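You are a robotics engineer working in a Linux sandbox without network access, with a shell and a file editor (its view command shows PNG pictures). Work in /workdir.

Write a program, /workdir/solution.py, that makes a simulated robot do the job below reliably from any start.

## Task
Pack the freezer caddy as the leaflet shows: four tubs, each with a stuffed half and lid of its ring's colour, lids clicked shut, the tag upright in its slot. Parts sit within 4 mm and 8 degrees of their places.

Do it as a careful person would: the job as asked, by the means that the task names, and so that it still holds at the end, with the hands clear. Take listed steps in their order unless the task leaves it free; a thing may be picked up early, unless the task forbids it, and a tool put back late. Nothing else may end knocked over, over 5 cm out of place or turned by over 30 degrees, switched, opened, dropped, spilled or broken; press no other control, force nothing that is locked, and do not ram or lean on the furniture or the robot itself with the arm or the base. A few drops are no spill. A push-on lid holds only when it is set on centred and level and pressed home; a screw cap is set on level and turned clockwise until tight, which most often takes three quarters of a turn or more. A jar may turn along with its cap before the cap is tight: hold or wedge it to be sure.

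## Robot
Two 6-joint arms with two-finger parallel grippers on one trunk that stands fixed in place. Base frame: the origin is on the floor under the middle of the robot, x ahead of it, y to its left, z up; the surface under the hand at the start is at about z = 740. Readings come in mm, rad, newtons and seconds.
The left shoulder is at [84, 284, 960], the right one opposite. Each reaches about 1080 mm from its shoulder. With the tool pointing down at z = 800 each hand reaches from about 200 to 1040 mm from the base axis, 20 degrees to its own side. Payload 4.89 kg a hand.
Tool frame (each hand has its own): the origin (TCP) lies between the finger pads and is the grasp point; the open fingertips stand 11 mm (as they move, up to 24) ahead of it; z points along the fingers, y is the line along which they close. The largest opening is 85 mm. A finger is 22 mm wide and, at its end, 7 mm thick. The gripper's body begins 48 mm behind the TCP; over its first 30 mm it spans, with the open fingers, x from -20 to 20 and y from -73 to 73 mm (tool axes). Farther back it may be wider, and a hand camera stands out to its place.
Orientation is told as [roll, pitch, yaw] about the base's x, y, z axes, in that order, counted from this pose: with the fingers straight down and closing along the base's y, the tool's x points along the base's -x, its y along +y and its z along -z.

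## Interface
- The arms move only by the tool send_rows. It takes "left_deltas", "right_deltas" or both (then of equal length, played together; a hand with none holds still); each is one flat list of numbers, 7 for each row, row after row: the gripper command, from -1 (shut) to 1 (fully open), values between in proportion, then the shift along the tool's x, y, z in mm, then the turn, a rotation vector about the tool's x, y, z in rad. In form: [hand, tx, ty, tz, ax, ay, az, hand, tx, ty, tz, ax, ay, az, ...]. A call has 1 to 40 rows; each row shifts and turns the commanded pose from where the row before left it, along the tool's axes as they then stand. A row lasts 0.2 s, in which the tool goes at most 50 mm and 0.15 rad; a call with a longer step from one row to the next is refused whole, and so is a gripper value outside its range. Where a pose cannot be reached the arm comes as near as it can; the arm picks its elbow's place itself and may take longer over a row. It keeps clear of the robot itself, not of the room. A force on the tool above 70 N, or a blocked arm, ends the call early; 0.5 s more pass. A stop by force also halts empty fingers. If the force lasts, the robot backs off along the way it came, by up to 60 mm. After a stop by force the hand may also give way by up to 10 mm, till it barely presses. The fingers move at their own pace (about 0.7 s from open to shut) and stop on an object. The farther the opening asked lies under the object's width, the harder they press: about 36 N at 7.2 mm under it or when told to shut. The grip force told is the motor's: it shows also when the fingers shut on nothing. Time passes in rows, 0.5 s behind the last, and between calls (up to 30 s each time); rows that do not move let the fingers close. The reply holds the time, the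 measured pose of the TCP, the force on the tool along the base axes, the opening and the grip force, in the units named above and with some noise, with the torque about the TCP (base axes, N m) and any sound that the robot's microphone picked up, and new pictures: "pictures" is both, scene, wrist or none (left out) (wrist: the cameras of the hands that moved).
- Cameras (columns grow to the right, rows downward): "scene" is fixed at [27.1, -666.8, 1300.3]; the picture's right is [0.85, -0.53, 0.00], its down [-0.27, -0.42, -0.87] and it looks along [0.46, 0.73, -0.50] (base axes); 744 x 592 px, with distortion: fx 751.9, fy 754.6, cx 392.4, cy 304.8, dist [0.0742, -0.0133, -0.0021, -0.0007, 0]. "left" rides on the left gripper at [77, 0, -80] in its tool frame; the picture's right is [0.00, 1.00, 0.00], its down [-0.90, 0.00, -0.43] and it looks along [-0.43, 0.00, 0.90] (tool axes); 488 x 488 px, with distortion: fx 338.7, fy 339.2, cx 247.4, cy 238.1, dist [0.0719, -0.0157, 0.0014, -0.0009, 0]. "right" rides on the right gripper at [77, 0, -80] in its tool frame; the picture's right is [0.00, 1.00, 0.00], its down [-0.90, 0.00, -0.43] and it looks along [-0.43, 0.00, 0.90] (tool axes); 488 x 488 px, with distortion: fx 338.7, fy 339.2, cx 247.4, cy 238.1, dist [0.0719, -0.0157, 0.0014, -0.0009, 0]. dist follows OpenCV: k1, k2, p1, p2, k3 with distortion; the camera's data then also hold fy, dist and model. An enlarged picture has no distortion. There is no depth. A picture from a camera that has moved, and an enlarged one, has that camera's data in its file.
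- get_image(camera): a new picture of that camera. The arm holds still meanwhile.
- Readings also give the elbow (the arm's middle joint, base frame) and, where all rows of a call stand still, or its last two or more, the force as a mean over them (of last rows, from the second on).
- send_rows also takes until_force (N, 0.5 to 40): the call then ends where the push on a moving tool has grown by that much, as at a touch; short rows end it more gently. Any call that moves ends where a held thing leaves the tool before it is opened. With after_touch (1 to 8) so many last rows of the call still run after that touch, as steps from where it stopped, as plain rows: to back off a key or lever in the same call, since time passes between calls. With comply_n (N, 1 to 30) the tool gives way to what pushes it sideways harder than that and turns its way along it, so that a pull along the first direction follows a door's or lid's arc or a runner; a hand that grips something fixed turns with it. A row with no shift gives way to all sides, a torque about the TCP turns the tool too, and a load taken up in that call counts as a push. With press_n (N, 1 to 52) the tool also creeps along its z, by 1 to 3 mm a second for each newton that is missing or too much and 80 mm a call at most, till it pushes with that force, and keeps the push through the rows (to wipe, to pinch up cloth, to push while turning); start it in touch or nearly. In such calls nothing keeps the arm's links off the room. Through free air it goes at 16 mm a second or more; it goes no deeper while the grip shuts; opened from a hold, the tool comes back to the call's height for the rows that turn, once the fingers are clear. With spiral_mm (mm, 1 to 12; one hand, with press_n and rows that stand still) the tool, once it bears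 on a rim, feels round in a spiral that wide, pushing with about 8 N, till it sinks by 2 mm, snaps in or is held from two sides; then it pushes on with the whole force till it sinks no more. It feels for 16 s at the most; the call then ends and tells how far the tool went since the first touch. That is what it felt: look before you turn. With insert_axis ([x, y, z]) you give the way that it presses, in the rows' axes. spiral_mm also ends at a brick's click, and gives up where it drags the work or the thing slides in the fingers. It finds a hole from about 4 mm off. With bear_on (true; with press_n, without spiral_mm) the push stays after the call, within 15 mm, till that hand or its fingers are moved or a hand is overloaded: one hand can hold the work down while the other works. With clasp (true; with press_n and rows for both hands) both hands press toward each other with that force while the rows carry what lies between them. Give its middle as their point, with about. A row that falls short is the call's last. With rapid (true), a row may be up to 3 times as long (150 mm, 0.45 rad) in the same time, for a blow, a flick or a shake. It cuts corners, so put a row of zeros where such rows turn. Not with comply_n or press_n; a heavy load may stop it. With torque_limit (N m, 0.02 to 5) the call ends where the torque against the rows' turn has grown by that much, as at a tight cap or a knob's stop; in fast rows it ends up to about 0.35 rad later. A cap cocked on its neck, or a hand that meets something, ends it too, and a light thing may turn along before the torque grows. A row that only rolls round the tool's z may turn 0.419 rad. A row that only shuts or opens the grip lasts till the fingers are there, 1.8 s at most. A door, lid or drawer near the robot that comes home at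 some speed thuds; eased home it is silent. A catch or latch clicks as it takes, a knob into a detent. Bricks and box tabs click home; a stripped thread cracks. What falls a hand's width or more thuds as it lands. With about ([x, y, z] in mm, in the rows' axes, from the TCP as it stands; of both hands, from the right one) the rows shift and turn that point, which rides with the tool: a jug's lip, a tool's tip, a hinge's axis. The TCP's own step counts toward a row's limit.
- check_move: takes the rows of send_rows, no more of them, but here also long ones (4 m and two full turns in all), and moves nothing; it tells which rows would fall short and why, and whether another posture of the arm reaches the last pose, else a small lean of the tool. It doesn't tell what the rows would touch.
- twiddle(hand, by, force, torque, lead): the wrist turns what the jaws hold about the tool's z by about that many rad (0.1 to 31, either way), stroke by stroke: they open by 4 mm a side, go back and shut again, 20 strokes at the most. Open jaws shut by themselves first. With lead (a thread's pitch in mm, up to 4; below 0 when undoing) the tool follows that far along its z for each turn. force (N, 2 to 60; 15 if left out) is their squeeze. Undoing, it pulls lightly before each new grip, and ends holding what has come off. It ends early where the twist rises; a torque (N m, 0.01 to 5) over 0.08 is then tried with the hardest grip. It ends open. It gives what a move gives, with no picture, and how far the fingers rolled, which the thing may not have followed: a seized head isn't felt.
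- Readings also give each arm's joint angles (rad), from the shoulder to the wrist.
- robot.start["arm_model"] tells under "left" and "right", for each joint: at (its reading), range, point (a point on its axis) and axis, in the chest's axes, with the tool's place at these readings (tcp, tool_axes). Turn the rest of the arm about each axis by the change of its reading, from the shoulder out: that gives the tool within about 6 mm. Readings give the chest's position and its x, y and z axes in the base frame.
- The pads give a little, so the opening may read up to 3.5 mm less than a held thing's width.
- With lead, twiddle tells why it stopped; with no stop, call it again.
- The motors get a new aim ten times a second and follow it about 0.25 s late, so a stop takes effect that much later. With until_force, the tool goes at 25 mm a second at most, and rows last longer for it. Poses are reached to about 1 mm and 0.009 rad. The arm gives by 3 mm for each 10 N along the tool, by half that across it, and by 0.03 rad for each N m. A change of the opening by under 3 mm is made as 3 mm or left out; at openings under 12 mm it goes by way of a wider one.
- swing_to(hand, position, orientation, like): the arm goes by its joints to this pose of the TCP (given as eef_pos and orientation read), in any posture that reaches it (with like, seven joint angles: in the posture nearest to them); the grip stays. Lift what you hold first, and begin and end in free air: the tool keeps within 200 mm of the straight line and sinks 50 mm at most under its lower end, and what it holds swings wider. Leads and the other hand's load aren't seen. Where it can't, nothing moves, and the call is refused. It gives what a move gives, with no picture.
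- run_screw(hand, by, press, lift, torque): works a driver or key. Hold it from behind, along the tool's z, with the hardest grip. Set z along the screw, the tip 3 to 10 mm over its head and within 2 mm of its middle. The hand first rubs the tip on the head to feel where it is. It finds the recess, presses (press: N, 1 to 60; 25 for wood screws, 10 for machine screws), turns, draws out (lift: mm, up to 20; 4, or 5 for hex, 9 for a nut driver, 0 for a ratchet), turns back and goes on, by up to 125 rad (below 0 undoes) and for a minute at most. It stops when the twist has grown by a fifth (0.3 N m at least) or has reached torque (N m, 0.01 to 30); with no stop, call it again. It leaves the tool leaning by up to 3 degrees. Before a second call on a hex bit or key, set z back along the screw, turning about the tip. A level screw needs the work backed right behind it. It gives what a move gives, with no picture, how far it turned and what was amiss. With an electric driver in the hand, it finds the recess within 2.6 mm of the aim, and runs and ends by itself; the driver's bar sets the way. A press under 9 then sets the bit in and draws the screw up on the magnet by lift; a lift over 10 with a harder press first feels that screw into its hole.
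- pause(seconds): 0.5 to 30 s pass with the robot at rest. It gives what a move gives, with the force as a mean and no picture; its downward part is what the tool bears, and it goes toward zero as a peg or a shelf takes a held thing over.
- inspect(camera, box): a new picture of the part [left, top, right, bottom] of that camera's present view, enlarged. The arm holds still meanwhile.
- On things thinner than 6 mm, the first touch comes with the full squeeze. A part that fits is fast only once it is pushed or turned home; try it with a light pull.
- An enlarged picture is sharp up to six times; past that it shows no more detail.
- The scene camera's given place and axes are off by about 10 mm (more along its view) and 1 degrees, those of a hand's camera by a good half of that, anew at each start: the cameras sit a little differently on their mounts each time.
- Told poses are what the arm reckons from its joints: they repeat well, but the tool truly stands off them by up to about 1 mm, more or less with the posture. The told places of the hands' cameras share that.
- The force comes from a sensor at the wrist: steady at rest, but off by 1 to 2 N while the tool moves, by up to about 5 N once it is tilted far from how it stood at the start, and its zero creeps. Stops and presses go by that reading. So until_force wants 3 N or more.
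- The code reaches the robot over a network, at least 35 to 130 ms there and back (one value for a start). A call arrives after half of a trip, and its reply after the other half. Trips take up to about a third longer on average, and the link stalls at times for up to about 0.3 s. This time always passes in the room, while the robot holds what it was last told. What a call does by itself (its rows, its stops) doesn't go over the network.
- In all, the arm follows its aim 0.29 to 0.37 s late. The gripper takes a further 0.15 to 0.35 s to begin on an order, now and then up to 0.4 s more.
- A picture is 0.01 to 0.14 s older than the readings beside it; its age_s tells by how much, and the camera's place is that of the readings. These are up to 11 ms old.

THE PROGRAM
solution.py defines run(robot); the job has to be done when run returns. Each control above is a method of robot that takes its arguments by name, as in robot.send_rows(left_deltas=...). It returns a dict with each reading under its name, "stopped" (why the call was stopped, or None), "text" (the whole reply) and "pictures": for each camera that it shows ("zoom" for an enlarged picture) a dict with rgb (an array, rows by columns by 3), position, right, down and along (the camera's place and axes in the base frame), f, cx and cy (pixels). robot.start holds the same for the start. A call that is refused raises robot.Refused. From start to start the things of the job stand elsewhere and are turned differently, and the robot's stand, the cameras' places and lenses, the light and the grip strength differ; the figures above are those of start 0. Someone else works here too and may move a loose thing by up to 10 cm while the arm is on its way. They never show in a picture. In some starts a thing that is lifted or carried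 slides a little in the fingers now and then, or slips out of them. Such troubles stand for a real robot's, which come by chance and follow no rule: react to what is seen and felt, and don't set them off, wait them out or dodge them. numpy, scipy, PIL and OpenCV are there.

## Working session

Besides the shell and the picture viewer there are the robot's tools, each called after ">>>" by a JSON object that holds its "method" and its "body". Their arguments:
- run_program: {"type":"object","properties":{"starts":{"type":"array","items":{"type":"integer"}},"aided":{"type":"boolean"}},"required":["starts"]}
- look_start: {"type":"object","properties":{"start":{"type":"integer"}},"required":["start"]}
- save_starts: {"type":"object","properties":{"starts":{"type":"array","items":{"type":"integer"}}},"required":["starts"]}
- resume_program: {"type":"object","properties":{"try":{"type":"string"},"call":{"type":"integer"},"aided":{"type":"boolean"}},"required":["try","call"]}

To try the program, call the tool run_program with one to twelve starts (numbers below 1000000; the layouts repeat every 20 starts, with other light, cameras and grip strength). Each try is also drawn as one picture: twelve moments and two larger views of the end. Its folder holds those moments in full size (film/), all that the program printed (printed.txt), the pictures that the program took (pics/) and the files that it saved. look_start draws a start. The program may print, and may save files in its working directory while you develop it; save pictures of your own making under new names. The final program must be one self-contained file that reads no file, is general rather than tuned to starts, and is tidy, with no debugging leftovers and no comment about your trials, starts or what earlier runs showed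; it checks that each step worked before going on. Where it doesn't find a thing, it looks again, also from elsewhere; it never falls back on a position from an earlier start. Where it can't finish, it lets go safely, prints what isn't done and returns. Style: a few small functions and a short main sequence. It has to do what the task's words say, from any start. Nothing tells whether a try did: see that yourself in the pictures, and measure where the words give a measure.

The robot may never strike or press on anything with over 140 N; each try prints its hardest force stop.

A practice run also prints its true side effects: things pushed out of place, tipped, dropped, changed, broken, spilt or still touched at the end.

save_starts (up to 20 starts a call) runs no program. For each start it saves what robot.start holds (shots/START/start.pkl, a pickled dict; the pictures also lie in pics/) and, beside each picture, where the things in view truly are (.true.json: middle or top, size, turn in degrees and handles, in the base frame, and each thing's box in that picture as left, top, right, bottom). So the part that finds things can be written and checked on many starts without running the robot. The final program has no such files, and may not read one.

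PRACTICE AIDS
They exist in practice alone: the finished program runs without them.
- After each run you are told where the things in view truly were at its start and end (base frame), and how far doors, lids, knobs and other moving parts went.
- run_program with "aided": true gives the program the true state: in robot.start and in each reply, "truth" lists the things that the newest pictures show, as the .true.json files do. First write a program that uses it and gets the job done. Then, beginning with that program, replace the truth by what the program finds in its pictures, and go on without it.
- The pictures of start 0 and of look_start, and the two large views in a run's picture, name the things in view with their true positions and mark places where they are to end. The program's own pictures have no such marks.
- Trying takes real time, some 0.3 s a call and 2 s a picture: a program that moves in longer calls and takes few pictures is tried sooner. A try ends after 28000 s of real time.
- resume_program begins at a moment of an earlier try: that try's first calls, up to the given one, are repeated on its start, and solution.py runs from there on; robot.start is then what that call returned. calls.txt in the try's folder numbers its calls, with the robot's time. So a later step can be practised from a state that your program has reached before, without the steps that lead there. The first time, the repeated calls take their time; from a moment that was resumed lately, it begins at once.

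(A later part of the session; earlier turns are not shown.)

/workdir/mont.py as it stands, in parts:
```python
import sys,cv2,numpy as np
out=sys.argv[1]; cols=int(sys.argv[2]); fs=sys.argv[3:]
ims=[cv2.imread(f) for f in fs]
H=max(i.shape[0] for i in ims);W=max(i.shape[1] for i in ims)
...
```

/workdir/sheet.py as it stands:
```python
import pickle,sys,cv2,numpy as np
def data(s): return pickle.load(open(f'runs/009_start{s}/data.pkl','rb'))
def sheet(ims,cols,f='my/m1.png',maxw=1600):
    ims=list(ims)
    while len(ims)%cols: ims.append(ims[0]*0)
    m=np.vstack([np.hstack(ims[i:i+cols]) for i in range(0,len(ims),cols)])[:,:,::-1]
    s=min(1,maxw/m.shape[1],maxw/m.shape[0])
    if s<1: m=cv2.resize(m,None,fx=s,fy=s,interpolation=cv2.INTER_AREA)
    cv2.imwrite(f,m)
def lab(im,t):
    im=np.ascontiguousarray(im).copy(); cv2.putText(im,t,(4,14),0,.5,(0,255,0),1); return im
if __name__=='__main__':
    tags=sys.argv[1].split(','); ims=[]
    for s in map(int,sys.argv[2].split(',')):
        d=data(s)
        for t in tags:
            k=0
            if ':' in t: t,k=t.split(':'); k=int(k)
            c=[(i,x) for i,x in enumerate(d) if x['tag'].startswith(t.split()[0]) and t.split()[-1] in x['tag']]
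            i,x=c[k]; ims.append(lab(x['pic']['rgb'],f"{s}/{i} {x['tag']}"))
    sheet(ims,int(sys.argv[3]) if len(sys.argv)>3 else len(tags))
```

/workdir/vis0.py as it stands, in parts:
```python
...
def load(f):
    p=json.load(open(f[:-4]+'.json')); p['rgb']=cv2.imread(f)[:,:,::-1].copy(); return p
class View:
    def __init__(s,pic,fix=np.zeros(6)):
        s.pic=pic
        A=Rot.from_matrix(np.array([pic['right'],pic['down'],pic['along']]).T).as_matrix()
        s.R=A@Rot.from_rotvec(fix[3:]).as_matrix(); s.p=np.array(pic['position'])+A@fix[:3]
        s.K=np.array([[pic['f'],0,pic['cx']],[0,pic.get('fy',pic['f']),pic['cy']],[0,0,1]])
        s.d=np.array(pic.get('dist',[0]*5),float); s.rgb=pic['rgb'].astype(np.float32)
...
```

View /workdir/my/m1.png

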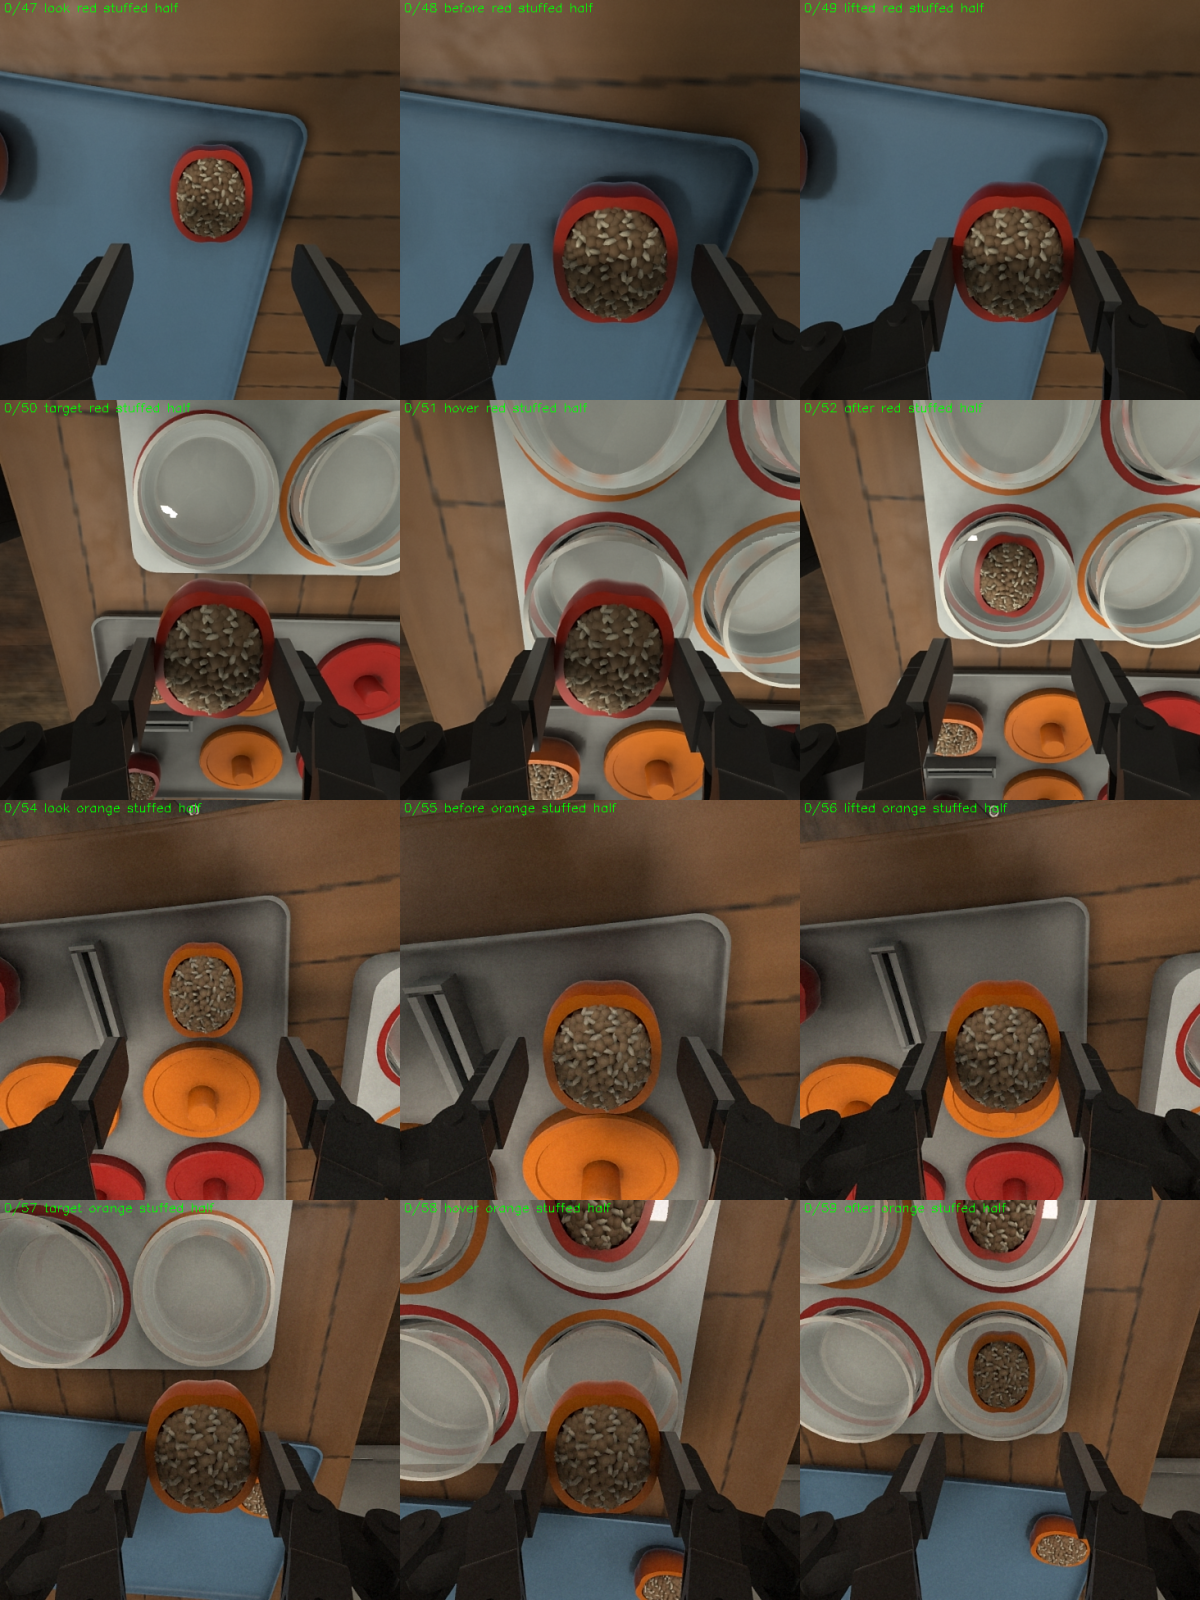

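View /workdir/my/m2.png

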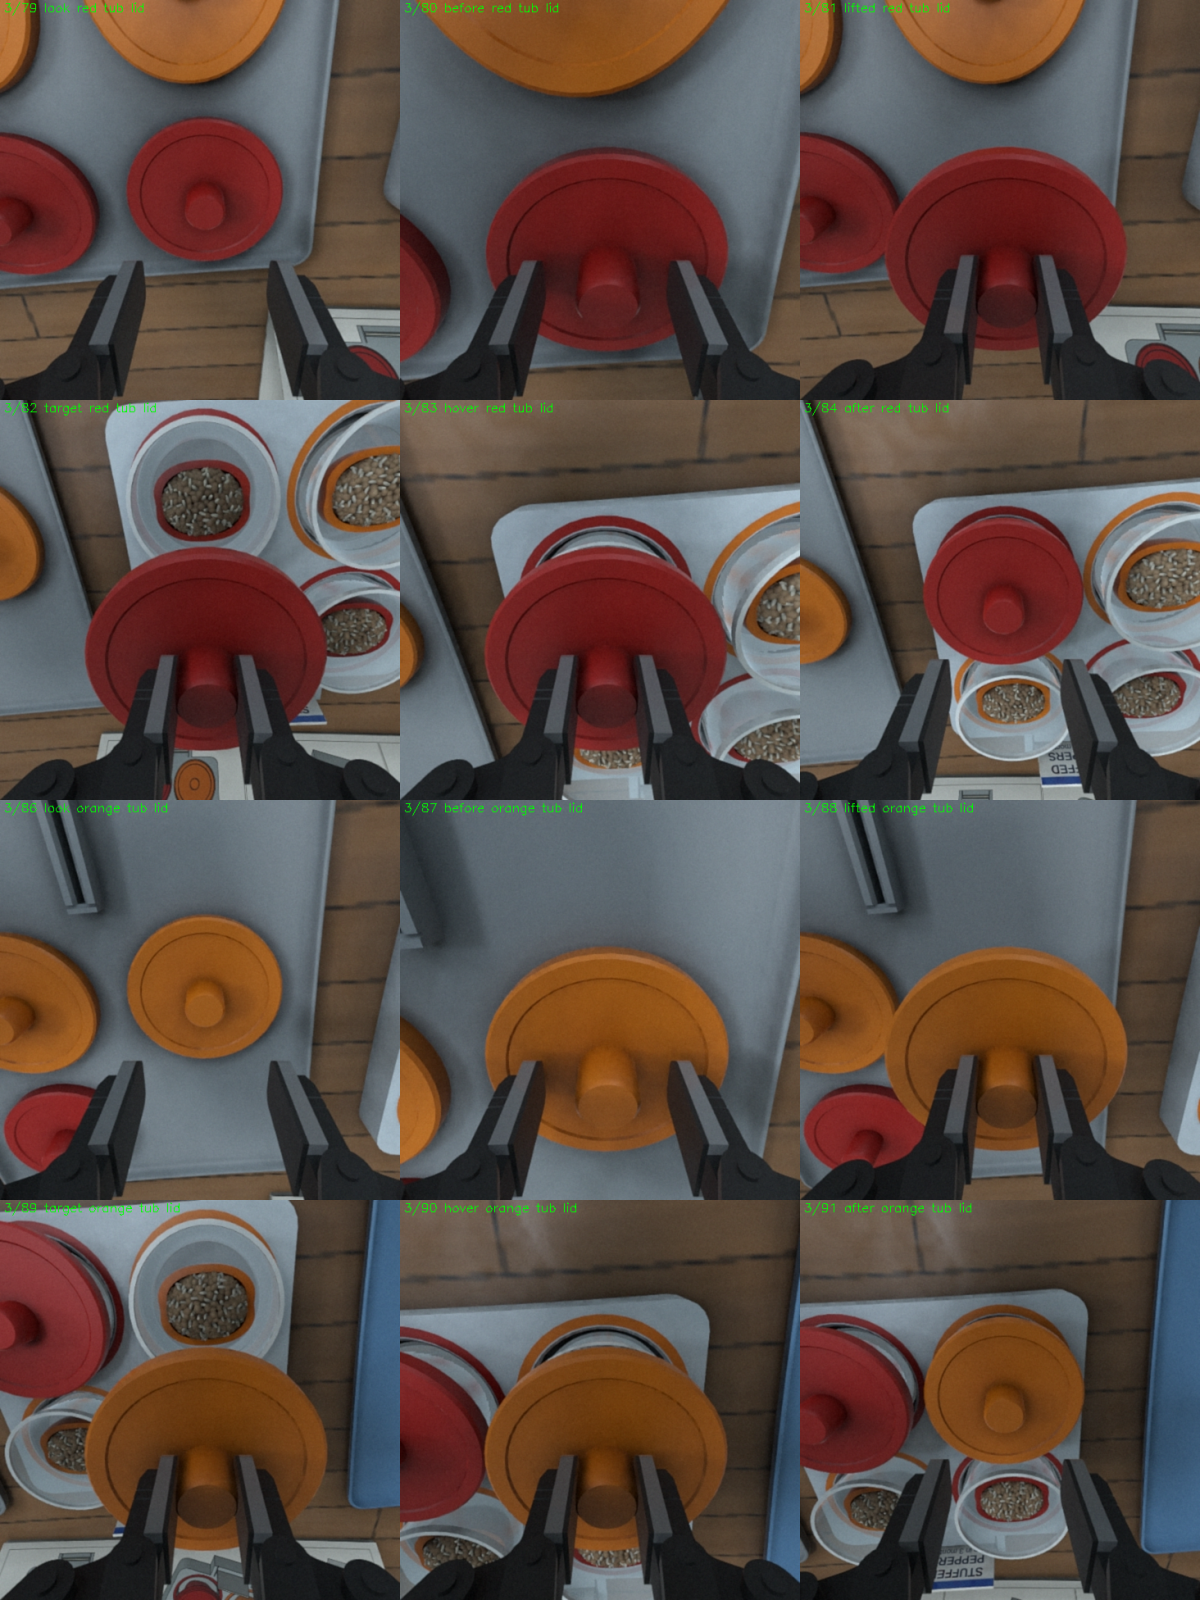

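```bash
cd /workdir; cat > see.py <<'E'
import cv2
import numpy as np
from scipy.optimize import least_squares
from scipy.spatial.transform import Rotation

TRAY_Z, PLATE_Z = 744.0, 766.0
WELLS = np.array([[-55.0, 54], [55, 54], [-55, -54], [55, -54]])
SLOT = np.array([0.0, -125])


def turned(points, yaw):
    """Points (x, y, ...) turned about the vertical."""
    out = np.array(points, float)
    x, y = out[..., 0].copy(), out[..., 1].copy()
    out[..., 0] = np.cos(yaw) * x - np.sin(yaw) * y
    out[..., 1] = np.sin(yaw) * x + np.cos(yaw) * y
    return out


class View:
    def __init__(self, picture, mount=np.zeros(6)):
        self.picture = picture
        self.set_mount(mount)
        self.rgb = cv2.GaussianBlur(picture['rgb'].astype(np.float32), (0, 0), 0.7)
        red, green, blue = np.moveaxis(self.rgb, -1, 0)
        self.warmth = (red - blue) / (red + green + blue + 20)
        self.light = np.log(red + green + 20)

    def set_mount(self, mount):
        p = self.picture
        axes = Rotation.from_matrix(np.array([p['right'], p['down'], p['along']]).T)
        self.position = p['position'] + axes.apply(mount[:3])
        self.axes = (axes * Rotation.from_rotvec(mount[3:])).as_matrix()

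    def sample(self, image, points):
        p = self.picture
        c = (points - self.position) @ self.axes
        x, y = c[..., 0] / c[..., 2], c[..., 1] / c[..., 2]
        k1, k2, p1, p2, _ = p['dist']
        r2 = np.minimum(x * x + y * y, 2)
        k = 1 + k1 * r2 + k2 * r2 * r2
        u = p['f'] * (x * k + 2 * p1 * x * y + p2 * (r2 + 2 * x * x)) + p['cx']
        v = p['fy'] * (y * k + p1 * (r2 + 2 * y * y) + 2 * p2 * x * y) + p['cy']
        return cv2.remap(image, u.astype(np.float32), v.astype(np.float32), cv2.INTER_LINEAR,
                         borderValue=(np.nan,) * 4)


def oval(a, b, z=0.0, power=2.0, count=48, centre=(0, 0), inward=False):
    """Edge points (x, y, z, normal x, normal y) of an oval, by direction of the normal."""
    angle = np.linspace(0, 2 * np.pi, count, endpoint=False)
    n = np.c_[np.cos(angle), np.sin(angle)]
    q = power / (power - 1)
    w = np.abs(n * (a, b))
    xy = np.sign(n) * (a, b) * (w / ((w ** q).sum(1, keepdims=True)) ** (1 / q)) ** (q - 1)
    return np.c_[xy + centre, np.full(count, z), -n if inward else n]


def band(inner, outer, **kwargs):
    return np.r_[oval(outer, outer, **kwargs), oval(inner, inner, inward=True, **kwargs)]


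class Shape:
    def __init__(self, levels, channel, contrast, turns=(0,)):
        self.levels = np.array(levels)
        self.channel, self.contrast, self.turns = channel, contrast, turns

    def outline(self, view, pose):
        points = turned(self.levels[..., :3], pose[3]) + pose[:3]
        normals = turned(np.pad(self.levels[0, :, 3:], ((0, 0), (0, 1))), pose[3])
        rays = points - view.position
        widest = ((rays * normals).sum(-1) / -rays[..., 2]).argmax(0)
        return points[widest, np.arange(len(normals))], normals


def edges(view, shape, pose, reach, gap=1.0):
    points, normals = shape.outline(view, pose)
    t = np.arange(-reach, reach + 0.01, 0.2)
    line = points[:, None] + normals[:, None] * t[:, None]
    image = getattr(view, shape.channel)
    step = np.nan_to_num(view.sample(image, line - gap * normals[:, None]) - view.sample(image, line + gap * normals[:, None]))
    best = step.argmax(1)
    seen = (step.max(1) > shape.contrast / 2) & (best > 0) & (best < len(t) - 1)
    return points[seen], normals[seen], t[best][seen]


def fit(view, shape, pose, reaches=(5, 3, 1.6), free_z=False, gap=1.0):
    pose = np.array(pose, float)
    for reach in reaches:
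        points, normals, offsets = edges(view, shape, pose, reach, gap)
        if len(points) < 10:
            return pose, 0.0
        rays, arms = points - view.position, points - pose[:3]
        lift = (rays * normals).sum(1) / -rays[:, 2] * free_z
        spin = arms[:, 0] * normals[:, 1] - arms[:, 1] * normals[:, 0]
        jac = np.c_[normals[:, :2], lift, spin]
        change = np.zeros(4)
        for scale in (reach, reach / 2, reach / 4, 0.5, 0.5):
            weights = 1 / (1 + ((jac @ change - offsets) / scale) ** 2)
            change = np.linalg.solve(jac.T * weights @ jac + np.diag([.05, .05, .05, 5]), jac.T * weights @ offsets)
        pose += change
    return pose, np.sum(np.abs(jac @ change - offsets) < 0.8) / shape.levels.shape[1]


def search(view, shape, z, centre, half, least, cell=1.5):
    pad = int(np.abs(shape.levels[..., :2]).max() * 1.5 / cell) + 4
    size = int(2 * half / cell) + 1
    axis = (np.arange(size + 2 * pad) - pad) * cell - half
    grid = np.stack(np.meshgrid(centre[0] + axis, centre[1] + axis, z, indexing='ij'), -1)[:, :, 0]
    plan = view.sample(getattr(view, shape.channel), grid) / shape.contrast

    def shifted(point):
        i, j = np.rint(point / cell).astype(int) + pad
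        return plan[i:i + size, j:j + size]

    scores = np.zeros((len(shape.turns), size, size), np.float32)
    for score, yaw in zip(scores, shape.turns):
        marks = shape.levels[0, ::2]
        for point, normal in zip(turned(marks[:, :2], yaw), turned(marks[:, 3:], yaw)):
            score += np.nan_to_num(np.clip(shifted(point - 2 * normal) - shifted(point + 2 * normal), -1, 1)) / len(marks)
    best, found = scores.max(0), []
    while best.max() > least and len(found) < 8:
        i, j = np.unravel_index(best.argmax(), best.shape)
        found.append((np.r_[grid[i + pad, j + pad], shape.turns[scores[:, i, j].argmax()]], best[i, j]))
        cv2.circle(best, (int(j), int(i)), int(40 / cell), 0, -1)
    return found


CADDY = Shape([np.concatenate([band(46.8, 52.2, count=24, centre=well) for well in WELLS])], 'warmth', 0.2, np.radians(np.arange(0, 90, 2.5)))
TUB = Shape([band(43, 46)], 'light', 0.06)
LID = Shape([oval(50.4, 50.4, z, count=72) for z in (0, -8)], 'warmth', 0.15)
HALF = Shape([oval(31.5, 25.5, 0, 2.4, 72)], 'warmth', 0.15, np.radians(np.arange(-90, 90, 15)))


def calibrate(views, pose):
    mount = np.zeros(6)
    for reach in (9, 4, 2):
        seen = []
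        for view in views:
            view.set_mount(mount)
            local, _ = fit(view, CADDY, pose, (reach, reach / 2, 2))
            points, normals, offsets = edges(view, CADDY, local, 2)
            hits = points + normals * offsets[:, None]
            seen.append(((hits - view.position) @ view.axes, turned(points - local[:3], -local[3]), turned(normals, -local[3])))

        def misses(x):
            out = []
            for view, (rays, marks, normals) in zip(views, seen):
                view.set_mount(x[:6])
                rays = rays @ view.axes.T
                hits = view.position + rays * (PLATE_Z - view.position[2]) / rays[:, 2:]
                out.append(((turned(hits - (x[6], x[7], PLATE_Z), -x[8]) - marks) * normals).sum(1))
            return np.concatenate(out)

        x = least_squares(misses, np.r_[mount, pose[[0, 1, 3]]], loss='soft_l1', f_scale=0.5, x_scale='jac').x
        mount, pose = x[:6], np.array([x[6], x[7], PLATE_Z, x[8]])
    return mount, pose, np.median(np.abs(misses(x))), len(misses(x))
E
cat > ev0.py <<'E'
from see import *
from sheet import *
import time
M={}
for s in (0,1,3,4,13,14):
    d=data(s); t=[t for t in d[0]['truth'] if 'caddy' in t['name']][0]
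    y=np.radians(t['yaw']); c=t['centre'][:2]+turned([0,13],y)
    t0=time.time(); f=search(View(d[0]['pic']),CADDY,PLATE_Z,(500,50),300,.2,2.5)
    print(s,'true',np.round(c,1),t['yaw'],[(np.round(p[:2]).tolist(),round(np.degrees(p[3]),1),round(float(q),2)) for p,q in f[:3]],round(time.time()-t0,1))
    pose=f[0][0]; pose[3]+=np.round((y-pose[3])/(np.pi/2))*np.pi/2
    for h in ('right','left'):
        vs=[View(x['pic']) for x in d if x['tag']=='calib' and x['hand']==h]
        m,p,e,n=calibrate(vs,pose.copy()); M[s,h]=(m,p)
        print('   ',h,np.round(m[:3],1),np.round(np.degrees(m[3:]),2),np.round(p[:2]-c,1),round(np.degrees(p[3]),2),round(e,2),n)
pickle.dump(M,open('my/mounts.pkl','wb'))
E
python3 ev0.py
```

```text
0 true [476.  125.3] 93.0 [([472.0, 122.0], np.float64(2.5), 0.74), ([365.0, 118.0], np.float64(2.5), 0.49), ([580.0, 125.0], np.float64(2.5), 0.44)] 0.4
    right [ 5.4  1.5 -4.8] [-0.31 -1.08  2.68] [-0.8  0.3] 89.51 0.22 762
    left [-7.2  2.   0.8] [ 0.86  0.72 -1.67] [-1.4 -1. ] 94.2 0.29 766
1 true [614.  -19.9] -85.0 [([615.0, -32.0], np.float64(5.0), 0.73), ([508.0, -42.0], np.float64(5.0), 0.38), ([722.0, -25.0], np.float64(5.0), 0.37)] 0.4
    right [ 9.3  0.8 -2.5] [-0.17 -0.22  2.03] [ 2.7 -0.9] -87.69 0.42 764
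    left [-3.5  1.1 -0.6] [ 0.1   0.77 -2.35] [ 0.7 -1.2] -83.52 0.44 766
3 true [591.  123.1] 94.0 [([600.0, 128.0], np.float64(5.0), 0.41), ([590.0, 238.0], np.float64(5.0), 0.32), ([608.0, 18.0], np.float64(5.0), 0.31)] 0.4
    right [ 2.6 -6.7  9.7] [ 0.2  -0.9   2.22] [-1.2 -0.1] 91.57 0.51 768
    left [ 1.2 -7.4 -6.6] [-0.3   0.85 -2.19] [-1.5  0.1] 96.52 0.39 766
4 true [467.   24.9] -86.0 [([460.0, 25.0], np.float64(5.0), 0.71), ([450.0, 132.0], np.float64(5.0), 0.46), ([470.0, -85.0], np.float64(5.0), 0.43)] 0.4
    right [-5.7  1.7  9.1] [-0.35  1.39 -2.03] [ 0.1 -0.4] -82.7 0.35 768
    left [ 5.5  2.2 -2.2] [-0.21  0.81 -1.93] [0.1 0.2] -83.02 0.25 763
13 true [530.   56.2] -89.0 [([535.0, 58.0], np.float64(0.0), 0.69), ([425.0, 58.0], np.float64(0.0), 0.4), ([535.0, -52.0], np.float64(0.0), 0.39)] 0.4
    right [ 5.3 -4.   2.4] [-0.11 -1.53  2.62] [ 0.2 -0.6] -92.17 0.6 768
    left [ 7.7  5.5 -2. ] [-0.35 -2.17  3.25] [-0.3 -0.6] -92.31 0.37 762
14 true [546.2  63.3] 80.0 [([540.0, 58.0], np.float64(80.0), 0.82), ([435.0, 75.0], np.float64(80.0), 0.44), ([645.0, 38.0], np.float64(80.0), 0.43)] 0.4
    right [ 8.1 -1.4 -2.1] [-0.95 -0.7   1.25] [-0.2 -0.8] 77.86 0.38 768
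    left [-2.1 -1.1 10.9] [ 0.27 -0.45  0.98] [-1.5  0.4] 78.41 0.25 768
```

```bash
cd /workdir; python3 - <<'E'
s=open('see.py').read()
s=s[:s.index('def calibrate')]+'''def calibrate(views, pose):
    mount = np.zeros(6)
    for reach in (10, 4):
        seen = []
        for view in views:
            view.set_mount(mount)
            local, _ = fit(view, CADDY, pose, (reach, reach / 2, 2))
            points, normals, offsets = edges(view, CADDY, local, 2)
            hits = points + normals * offsets[:, None]
            seen.append(((hits - view.position) @ view.axes, turned(points - local[:3], -local[3]), turned(normals, -local[3])))

        def misses(x):
            out = []
            for view, (rays, marks, normals), blur in zip(views, seen, x[9:]):
                view.set_mount(x[:6])
                rays = rays @ view.axes.T
                hits = view.position + rays * (PLATE_Z - view.position[2]) / rays[:, 2:]
                out.append(((turned(hits - (x[6], x[7], PLATE_Z), -x[8]) - marks) * normals).sum(1) - blur)
            return out

        x = least_squares(lambda x: np.concatenate(misses(x) + [x[:6] * PRIOR]), np.r_[mount, pose[[0, 1, 3]], np.zeros(len(views))], x_scale='jac').x
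        mount, pose = x[:6], np.array([x[6], x[7], PLATE_Z, x[8]])
    return mount, pose, [round(float(m.std()),2) for m in misses(x)], np.round(x[9:],2)
PRIOR=np.array([0,0,0,0,0,0.])
'''
open('see.py','w').write(s)
s=open('ev0.py').read()
s=s.replace("if x['tag']=='calib' and x['hand']==h]","if x['tag'] in TAGS and x['hand']==h][:N]").replace("round(e,2),n)","e,n)").replace("M={}","M={}\nimport sys\nTAGS=sys.argv[1].split(','); N=int(sys.argv[2])")
s=s.replace("    print(s,'true'","    print(s,t['yaw']) #")
open('ev0.py','w').write(s)
E
python3 ev0.py calib 4;  python3 ev0.py "survey,calib,tray" 5
```

```text
0 93.0
    right [ 5.2  1.6 -4.8] [-0.3  -1.03  2.57] [-0.8  0.3] 89.63 [0.24, 0.22, 0.21, 0.2] [-0.33 -0.29 -0.19 -0.27]
    left [-6.5  1.9  0.8] [ 0.86  0.56 -1.33] [-1.4 -0.9] 93.83 [0.22, 0.21, 0.22, 0.21] [-0.39 -0.33 -0.23 -0.25]
1 -85.0
    right [ 8.4  0.6 -2.4] [-0.18 -0.    1.56] [ 2.7 -0.9] -87.16 [0.24, 0.27, 0.21, 0.23] [-0.57 -0.48 -0.37 -0.41]
    left [-4.9  1.2 -0.6] [ 0.11  1.11 -3.1 ] [ 0.7 -1.3] -82.69 [0.25, 0.23, 0.25, 0.23] [-0.56 -0.52 -0.41 -0.44]
3 94.0
    right [ 2.4 -6.7  9.8] [ 0.19 -0.86  2.15] [-1.1 -0.1] 91.65 [0.23, 0.23, 0.21, 0.2] [-0.6  -0.57 -0.43 -0.49]
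    left [ 1.4 -7.4 -6.5] [-0.29  0.8  -2.13] [-1.5  0.1] 96.47 [0.24, 0.23, 0.2, 0.21] [-0.47 -0.44 -0.32 -0.38]
4 -86.0
    right [-6.   1.7  9.1] [-0.35  1.46 -2.19] [ 0.1 -0.4] -82.53 [0.22, 0.25, 0.21, 0.23] [-0.47 -0.42 -0.3  -0.35]
    left [ 5.7  2.2 -2.1] [-0.21  0.75 -1.79] [0.1 0.2] -83.16 [0.24, 0.22, 0.21, 0.25] [-0.36 -0.3  -0.2  -0.22]
13 -89.0
    right [ 5.5 -3.9  2.5] [-0.11 -1.57  2.71] [ 0.2 -0.6] -92.27 [0.3, 0.25, 0.27, 0.23] [-0.7  -0.65 -0.54 -0.58]
    left [ 7.3  5.5 -2. ] [-0.34 -2.08  3.1 ] [-0.3 -0.5] -92.14 [0.24, 0.25, 0.24, 0.23] [-0.46 -0.41 -0.31 -0.34]
14 80.0
    right [ 8.3 -1.3 -2. ] [-0.93 -0.76  1.36] [-0.2 -0.8] 77.73 [0.25, 0.22, 0.21, 0.19] [-0.46 -0.4  -0.31 -0.36]
    left [-2.2 -1.1 10.9] [ 0.28 -0.43  0.96] [-1.5  0.4] 78.43 [0.24, 0.22, 0.2, 0.18] [-0.38 -0.28 -0.19 -0.25]
0 93.0
    right [-0.2  1.6 -4.9] [-0.27  0.26  0.03] [-0.8  0.1] 92.46 [0.23, 0.22, 0.23, 0.24, 0.22] [-0.49 -0.32 -0.29 -0.19 -0.26]
    left [-4.   1.7  0.7] [ 0.84 -0.04 -0.23] [-1.5 -0.8] 92.59 [0.24, 0.21, 0.24, 0.2, 0.25] [-0.39 -0.33 -0.23 -0.27 -0.53]
1 -85.0
    right [ 5.1  0.8 -2.5] [-0.08  0.81 -0.08] [ 2.7 -0.9] -85.34 [0.33, 0.25, 0.28, 0.22, 0.23] [-0.55 -0.58 -0.49 -0.36 -0.41]
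    left [-0.8  1.1 -0.6] [ 0.12  0.08 -0.77] [ 0.6 -1.2] -85.24 [0.26, 0.25, 0.25, 0.24, 0.29] [-0.56 -0.51 -0.41 -0.44 -0.63]
3 94.0
    right [-1.5 -6.7  9.8] [0.21 0.08 0.13] [-1.1 -0.2] 93.88 [0.3, 0.24, 0.23, 0.21, 0.2] [-0.64 -0.6  -0.55 -0.43 -0.48]
    left [ 6.2 -7.2 -6.4] [-0.29 -0.26  0.17] [-1.5  0.2] 93.91 [0.25, 0.22, 0.2, 0.22, 0.27] [-0.48 -0.44 -0.32 -0.38 -0.58]
4 -86.0
    right [-0.8  1.4  9. ] [-0.39  0.12  0.64] [ 0.1 -0.3] -85.66 [0.25, 0.23, 0.26, 0.22, 0.24] [-0.57 -0.46 -0.42 -0.3  -0.35]
    left [ 9.4  2.6 -2. ] [-0.19 -0.22  0.54] [0.1 0.3] -85.72 [0.31, 0.22, 0.2, 0.23, 0.28] [-0.35 -0.3  -0.19 -0.24 -0.54]
13 -89.0
    right [-0.6 -3.7  2.5] [-0.04 -0.08 -0.67] [ 0.2 -0.7] -88.55 [0.32, 0.36, 0.24, 0.27, 0.25] [-0.64 -0.7  -0.66 -0.54 -0.59]
    left [ 1.8  5.1 -2.1] [-0.39 -0.66  0.03] [-0.4 -0.7] -88.75 [0.24, 0.24, 0.24, 0.24, 0.3] [-0.47 -0.4  -0.31 -0.36 -0.58]
14 80.0
    right [ 5.1 -1.4 -2.1] [-0.92  0.03 -0.29] [-0.2 -0.9] 79.57 [0.29, 0.26, 0.22, 0.21, 0.2] [-0.58 -0.45 -0.4  -0.31 -0.36]
    left [-4.2 -1.  11. ] [ 0.28  0.09 -0.26] [-1.5  0.3] 79.77 [0.25, 0.22, 0.21, 0.19, 0.27] [-0.38 -0.29 -0.19 -0.25 -0.52]
```

```bash
cd /workdir; cat > ov.py <<'E'
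from see import *
from sheet import *
M=pickle.load(open('my/mounts.pkl','rb'))
def V(s,x): return View(x['pic'],M[s,x['hand']][0])
def tile(v,c,z,half,res,yaw=0,txt='',marks=None,ch=None):
    a=np.arange(-half,half+res/2,res); X,Y=np.meshgrid(a,-a)
    P=turned(np.stack([X,Y,0*X],-1),yaw)+(c[0],c[1],z)
    if ch is None:
        im=np.nan_to_num(v.sample(v.picture['rgb'].astype(np.float32),P)); im=im*min(4,240/np.percentile(im,99))
    else:
        im=v.sample(getattr(v,ch),P); lo,hi=np.nanpercentile(im,[2,99.5]); im=np.nan_to_num((im-lo)/(hi-lo)*255)[...,None].repeat(3,2)
    im=np.ascontiguousarray(im.clip(0,255).astype(np.uint8))
    if marks is not None:
        r=marks-v.position; q=v.position+r*(z-v.position[2])/r[:,2:]
        for p in turned(q-(c[0],c[1],z),-yaw): cv2.circle(im,(int(round((p[0]+half)/res)),int(round((half-p[1])/res))),1,(0,255,0),-1)
    return lab(im,txt)
def nearest(x,name,p):
    c=[t for t in x['truth'] if name in t['name']]
    return min(c,key=lambda t:np.linalg.norm(np.subtract(t['centre'][:2],p[:2]))) if c else None
def each(tag,name,starts=(0,1,3,4,13,14)):
    for s in starts:
        for i,x in enumerate(data(s)):
            if x['tag'].startswith(tag) and name in x['tag']: yield s,i,x
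E
cat > ev1.py <<'E'
from ov import *
ims=[]
for tag,name in (('look','half'),('before','half'),('target','lid'),('hover','half')):
  for s,i,x in list(each(tag,name,(0,13)))[::2]:
    v=V(s,x); p=x['pos']-(55*np.array([1,0,0]) if tag=='target' else 0)
    t=nearest(x,'half',p); z=t['centre'][2]+11
    pose=np.r_[t['centre'][:2],z,np.radians(t['yaw'])]
    ims.append(tile(v,pose,z,40,.2,pose[3],f'{s}/{i} {tag}',HALF.outline(v,pose)[0]))
sheet(ims,4)
print(t)
E
python3 ev1.py
```

```text
{'name': 'orange stuffed half', 'centre': [476.0, 109.0, 828.0], 'size': [68.0, 52.0, 39.0], 'yaw': -89.0, 'tilt': 0, 'foot_top_z': [808.0, 847.0]}
```

View /workdir/my/m1.png

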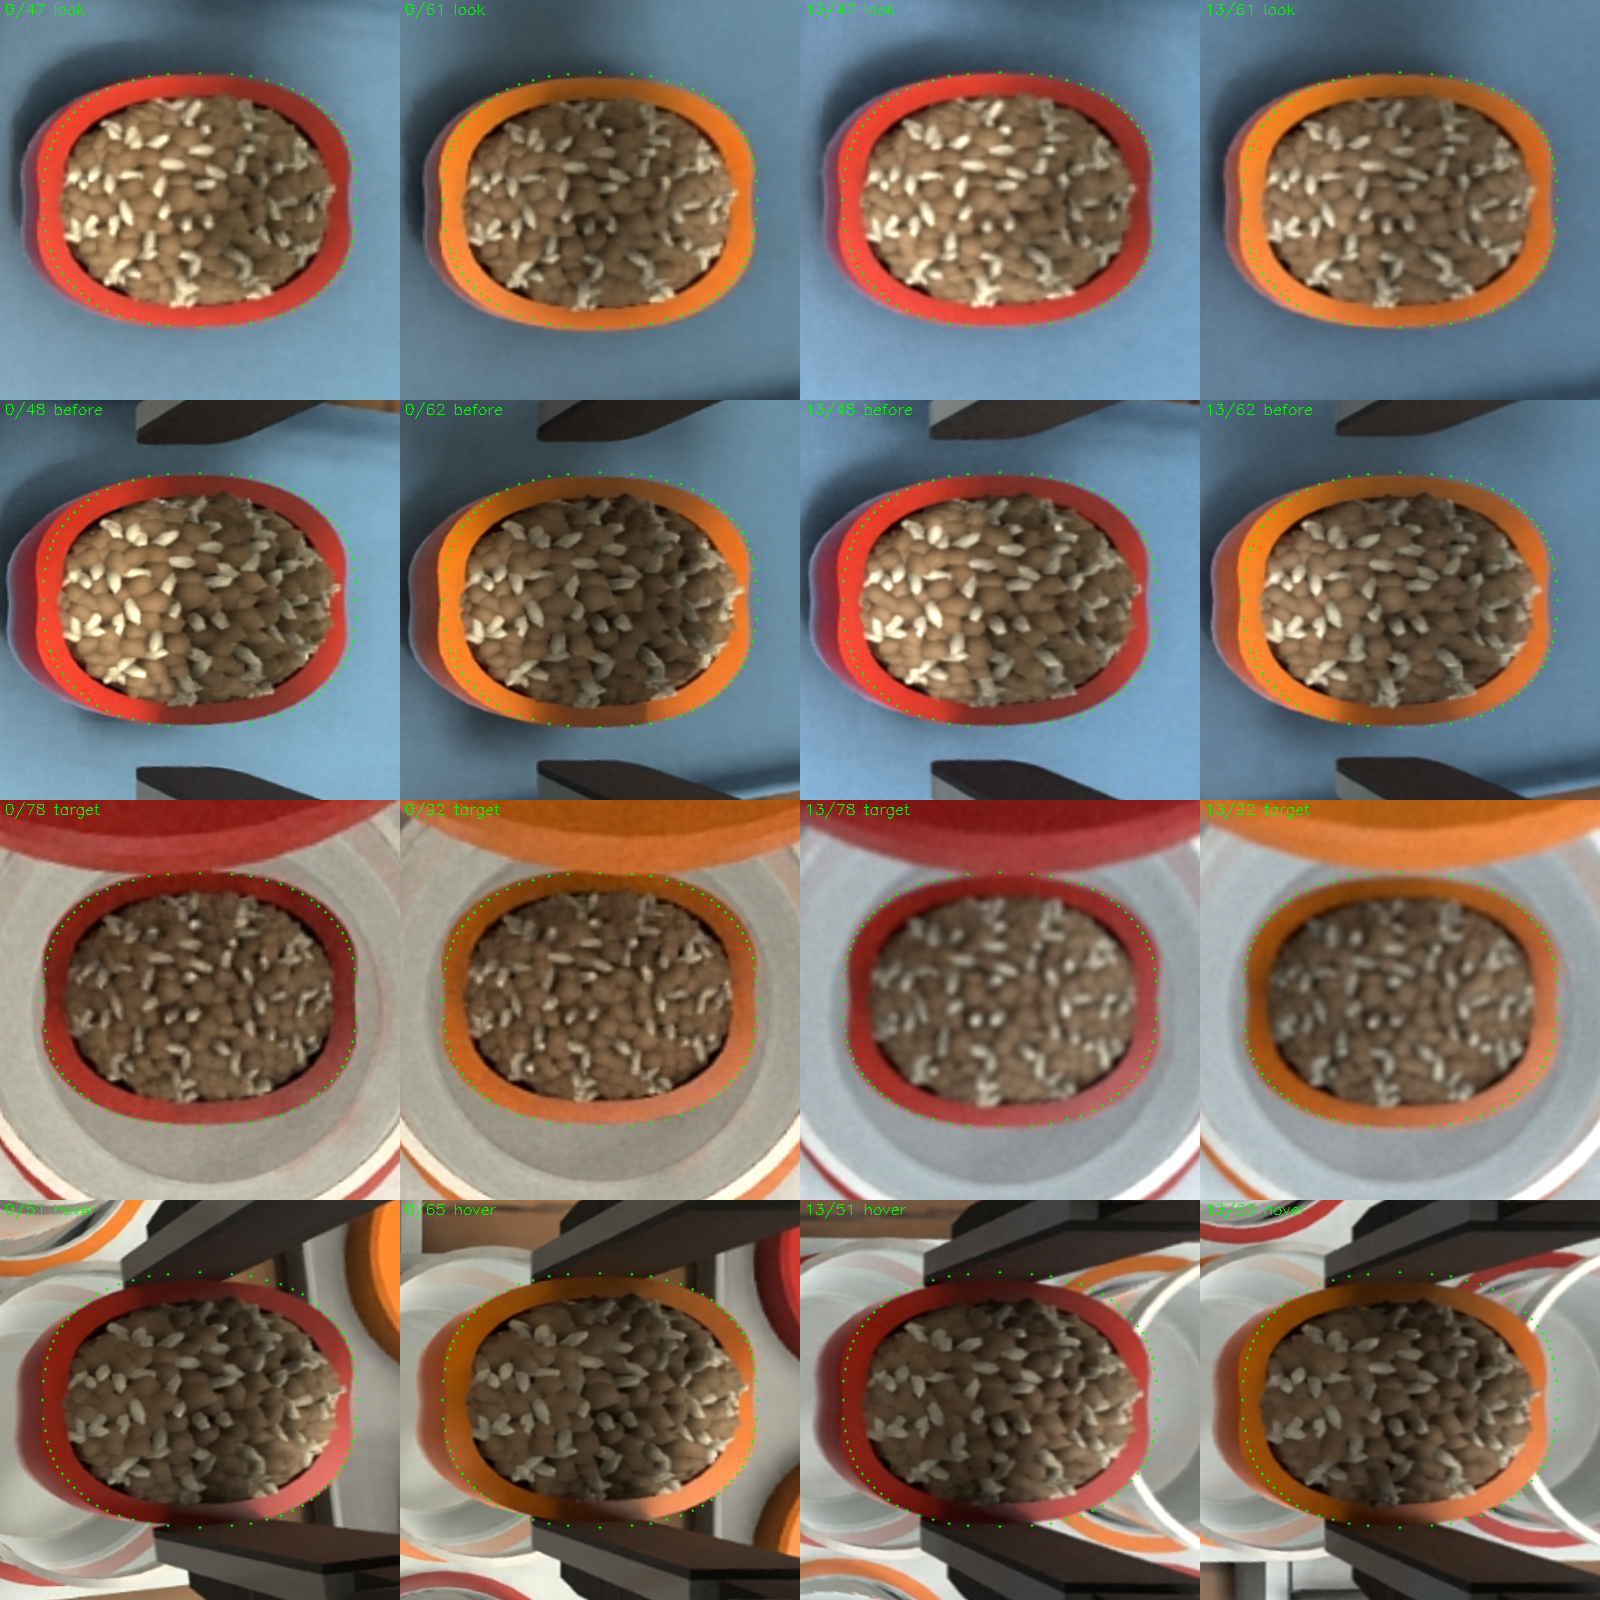

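```bash
cd /workdir; python3 - <<'E'
s=open('see.py').read()
s=s.replace('''    def __init__(self, levels, channel, contrast, turns=(0,)):
        self.levels = np.array(levels)
        self.channel, self.contrast, self.turns = channel, contrast, turns
''','''    def __init__(self, levels, channel, contrast, turns=(0,), facing=np.inf):
        self.levels = np.array(levels)
        self.channel, self.contrast, self.turns, self.facing = channel, contrast, turns, facing
''').replace('''        widest = ((rays * normals).sum(-1) / -rays[..., 2]).argmax(0)
        return points[widest, np.arange(len(normals))], normals
''','''        slopes = (rays * normals).sum(-1) / -rays[..., 2]
        keep = slopes[0] > -self.facing
        return points[slopes.argmax(0), np.arange(len(normals))][keep], normals[keep]
''').replace('''< 0.8) / shape.levels.shape[1]''','''< 0.8) / len(shape.outline(view, pose)[0])''')
s=s.replace("HALF = Shape([oval(31.5, 25.5, 0, 2.4, 72)], 'warmth', 0.15, np.radians(np.arange(-90, 90, 15)))","HALF = Shape([np.r_[oval(31.2, 25.3, 0, 2.4, 60), oval(27, 21, 0, 2.3, 60, inward=True)]], 'warmth', 0.15, np.radians(np.arange(-90, 90, 15)), 0.2)")
open('see.py','w').write(s)
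E
cat > ev2.py <<'E'
from ov import *
import sys
def wrap(a,p): return (a+p/2)%p-p/2
def cases(tag,name,obj,dz,back=0):
    out=[]
    for s,i,x in each(tag,name):
        v=V(s,x); y=x['rpy'][2]; p=x['pos']-turned([back,0,0],y)
        t=nearest(x,obj,p)
        if t is None or np.linalg.norm(t['centre'][:2]-p[:2])>50: continue
        out.append((s,i,v,np.r_[t['centre'][:2],t['centre'][2]+dz,np.radians(t['yaw'])],y))
    return out
rng=np.random.default_rng(0)
def test(name,cs,shape,free=False,jit=2,show=False,**k):
    E=[];ims=[]
    for s,i,v,pose,y in cs:
        p,q=fit(v,shape,pose+np.r_[rng.uniform(-jit,jit,2),rng.uniform(-2,2)*free,rng.uniform(-.1,.1)],free_z=free,**k)
        E.append((*turned(p[:3]-pose[:3],-y),np.degrees(p[3]-pose[3])*(len(shape.turns)>1),q))
        if show: ims.append(tile(v,p,p[2],60,.4,y,f'{s}/{i} {q:.2f}',shape.outline(v,p)[0]))
    E=np.array(E); np.set_printoptions(precision=2,suppress=True,linewidth=200)
    print(f'{name:14s}',len(E),'mean',E.mean(0),'sd',E.std(0),'max',np.abs(E[:,:4]).max(0),'minq',E[:,4].min().round(2))
    if show: sheet(ims,6)
    return E
if __name__=='__main__':
    for tag in ('look','before','lifted','target','hover','after'):
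        cs=cases(tag,'half','half',10)
        test(tag+' half',cs,HALF)
        if tag in('lifted','target','hover'): test('   free z',cs,HALF,True)
    test('half in tub',cases('target','lid','half',10,55),HALF)
    for tag in ('look','before','lifted','target','hover','after'):
        cs=cases(tag,'lid','lid',-5)
        test(tag+' lid',cs,LID)
        if tag in('lifted','target','hover','after'): test('   free z',cs,LID,True)
    for tag in ('look','before','lifted','after'):
        test(tag+' tub',cases(tag,'freezer tub','freezer tub',26),TUB)
    test('target half',cases('target','half','freezer tub',26,55),TUB)
    test('after half',cases('after','half','freezer tub',26),TUB)
    test('target lid',cases('target','lid','freezer tub',26,55),TUB,show=True)
E
python3 ev2.py
```

```text
look half      31 mean [ 0.54 -0.41  0.    0.71  0.77] sd [0.65 0.54 0.   0.68 0.04] max [2.86 2.05 0.   2.  ] minq 0.67
before half    30 mean [ 0.38 -0.37  0.    0.47  0.79] sd [0.57 0.55 0.   0.86 0.07] max [2.04 1.86 0.   2.49] minq 0.63
lifted half    30 mean [ 0.02 -0.37  0.    0.19  0.71] sd [0.76 0.58 0.   1.74 0.14] max [1.75 1.52 0.   7.57] minq 0.45
   free z      30 mean [-0.1  -0.29  0.62  0.21  0.7 ] sd [0.95 0.58 1.94 0.86 0.17] max [2.92 1.4  5.61 1.97] minq 0.31
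target half    23 mean [-0.26 -0.46  0.   -0.45  0.79] sd [0.7  0.58 0.   0.96 0.08] max [1.62 1.91 0.   2.79] minq 0.61
   free z      23 mean [-0.07 -0.44 -0.18 -0.44  0.82] sd [0.57 0.59 0.59 1.11 0.1 ] max [1.02 1.92 1.17 3.27] minq 0.62
hover half     23 mean [-0.   -0.42  0.   -0.53  0.82] sd [0.57 0.55 0.   0.82 0.08] max [1.34 1.66 0.   1.82] minq 0.58
   free z      23 mean [ 0.09 -0.44 -0.11 -0.54  0.84] sd [0.47 0.55 0.47 0.65 0.08] max [0.91 1.7  0.87 1.51] minq 0.58
after half     23 mean [ 0.62 -0.34  0.    0.17  0.81] sd [0.79 0.6  0.   0.49 0.07] max [2.23 1.39 0.   1.25] minq 0.7
half in tub    23 mean [ 0.17 -0.32  0.    0.05  0.65] sd [0.63 0.37 0.   0.56 0.09] max [1.37 1.02 0.   1.63] minq 0.5
look lid       25 mean [-0.37 -0.29  0.    0.    0.97] sd [0.68 0.64 0.   0.   0.05] max [1.39 1.62 0.   0.  ] minq 0.83
before lid     25 mean [-0.33 -0.27  0.    0.    0.63] sd [0.67 0.58 0.   0.   0.1 ] max [1.55 1.42 0.   0.  ] minq 0.5
lifted lid     25 mean [-0.36 -0.64  0.    0.    0.55] sd [0.74 0.68 0.   0.   0.12] max [1.65 2.07 0.   0.  ] minq 0.39
   free z      25 mean [ 0.16 -0.35 -1.4   0.    0.76] sd [0.7  0.53 0.4  0.   0.05] max [1.79 1.56 2.09 0.  ] minq 0.67
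target lid     24 mean [-0.07 -0.25  0.    0.    0.5 ] sd [0.87 0.5  0.   0.   0.1 ] max [1.93 1.21 0.   0.  ] minq 0.32
   free z      24 mean [ 0.38 -0.21 -1.58  0.    0.72] sd [0.77 0.43 0.4  0.   0.07] max [1.68 0.93 2.47 0.  ] minq 0.57
hover lid      24 mean [-0.43 -0.28  0.    0.    0.49] sd [0.68 0.63 0.   0.   0.1 ] max [1.38 1.62 0.   0.  ] minq 0.28
   free z      24 mean [ 0.25 -0.36 -1.45  0.    0.68] sd [0.56 0.45 0.43 0.   0.06] max [1.64 1.08 2.36 0.  ] minq 0.54
after lid      24 mean [-1.04 -0.31  0.    0.    0.61] sd [0.69 0.58 0.   0.   0.06] max [2.37 1.28 0.   0.  ] minq 0.51
   free z      24 mean [-1.18 -0.28  0.1   0.    0.66] sd [1.8  0.66 2.43 0.   0.14] max [4.87 1.58 5.87 0.  ] minq 0.36
look tub       24 mean [-0.76 -0.13  0.    0.    0.82] sd [0.47 0.56 0.   0.   0.07] max [1.67 1.02 0.   0.  ] minq 0.68
before tub     24 mean [-0.88 -0.06  0.    0.    0.47] sd [0.44 0.75 0.   0.   0.09] max [1.72 1.65 0.   0.  ] minq 0.3
lifted tub     24 mean [-0.88 -0.17  0.    0.    0.44] sd [0.53 0.74 0.   0.   0.1 ] max [2.17 1.57 0.   0.  ] minq 0.26
after tub      24 mean [-0.93 -0.27  0.    0.    0.78] sd [0.49 0.67 0.   0.   0.09] max [1.96 1.49 0.   0.  ] minq 0.65
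target half    23 mean [ 0.01 -0.56  0.    0.    0.82] sd [0.62 0.71 0.   0.   0.07] max [1.32 1.75 0.   0.  ] minq 0.69
after half     23 mean [-0.   -0.44  0.    0.    0.8 ] sd [0.64 0.52 0.   0.   0.04] max [1.65 1.32 0.   0.  ] minq 0.67
target lid     24 mean [ 0.04 -0.43  0.    0.    0.68] sd [0.65 0.44 0.   0.   0.06] max [1.36 1.17 0.   0.  ] minq 0.56
```

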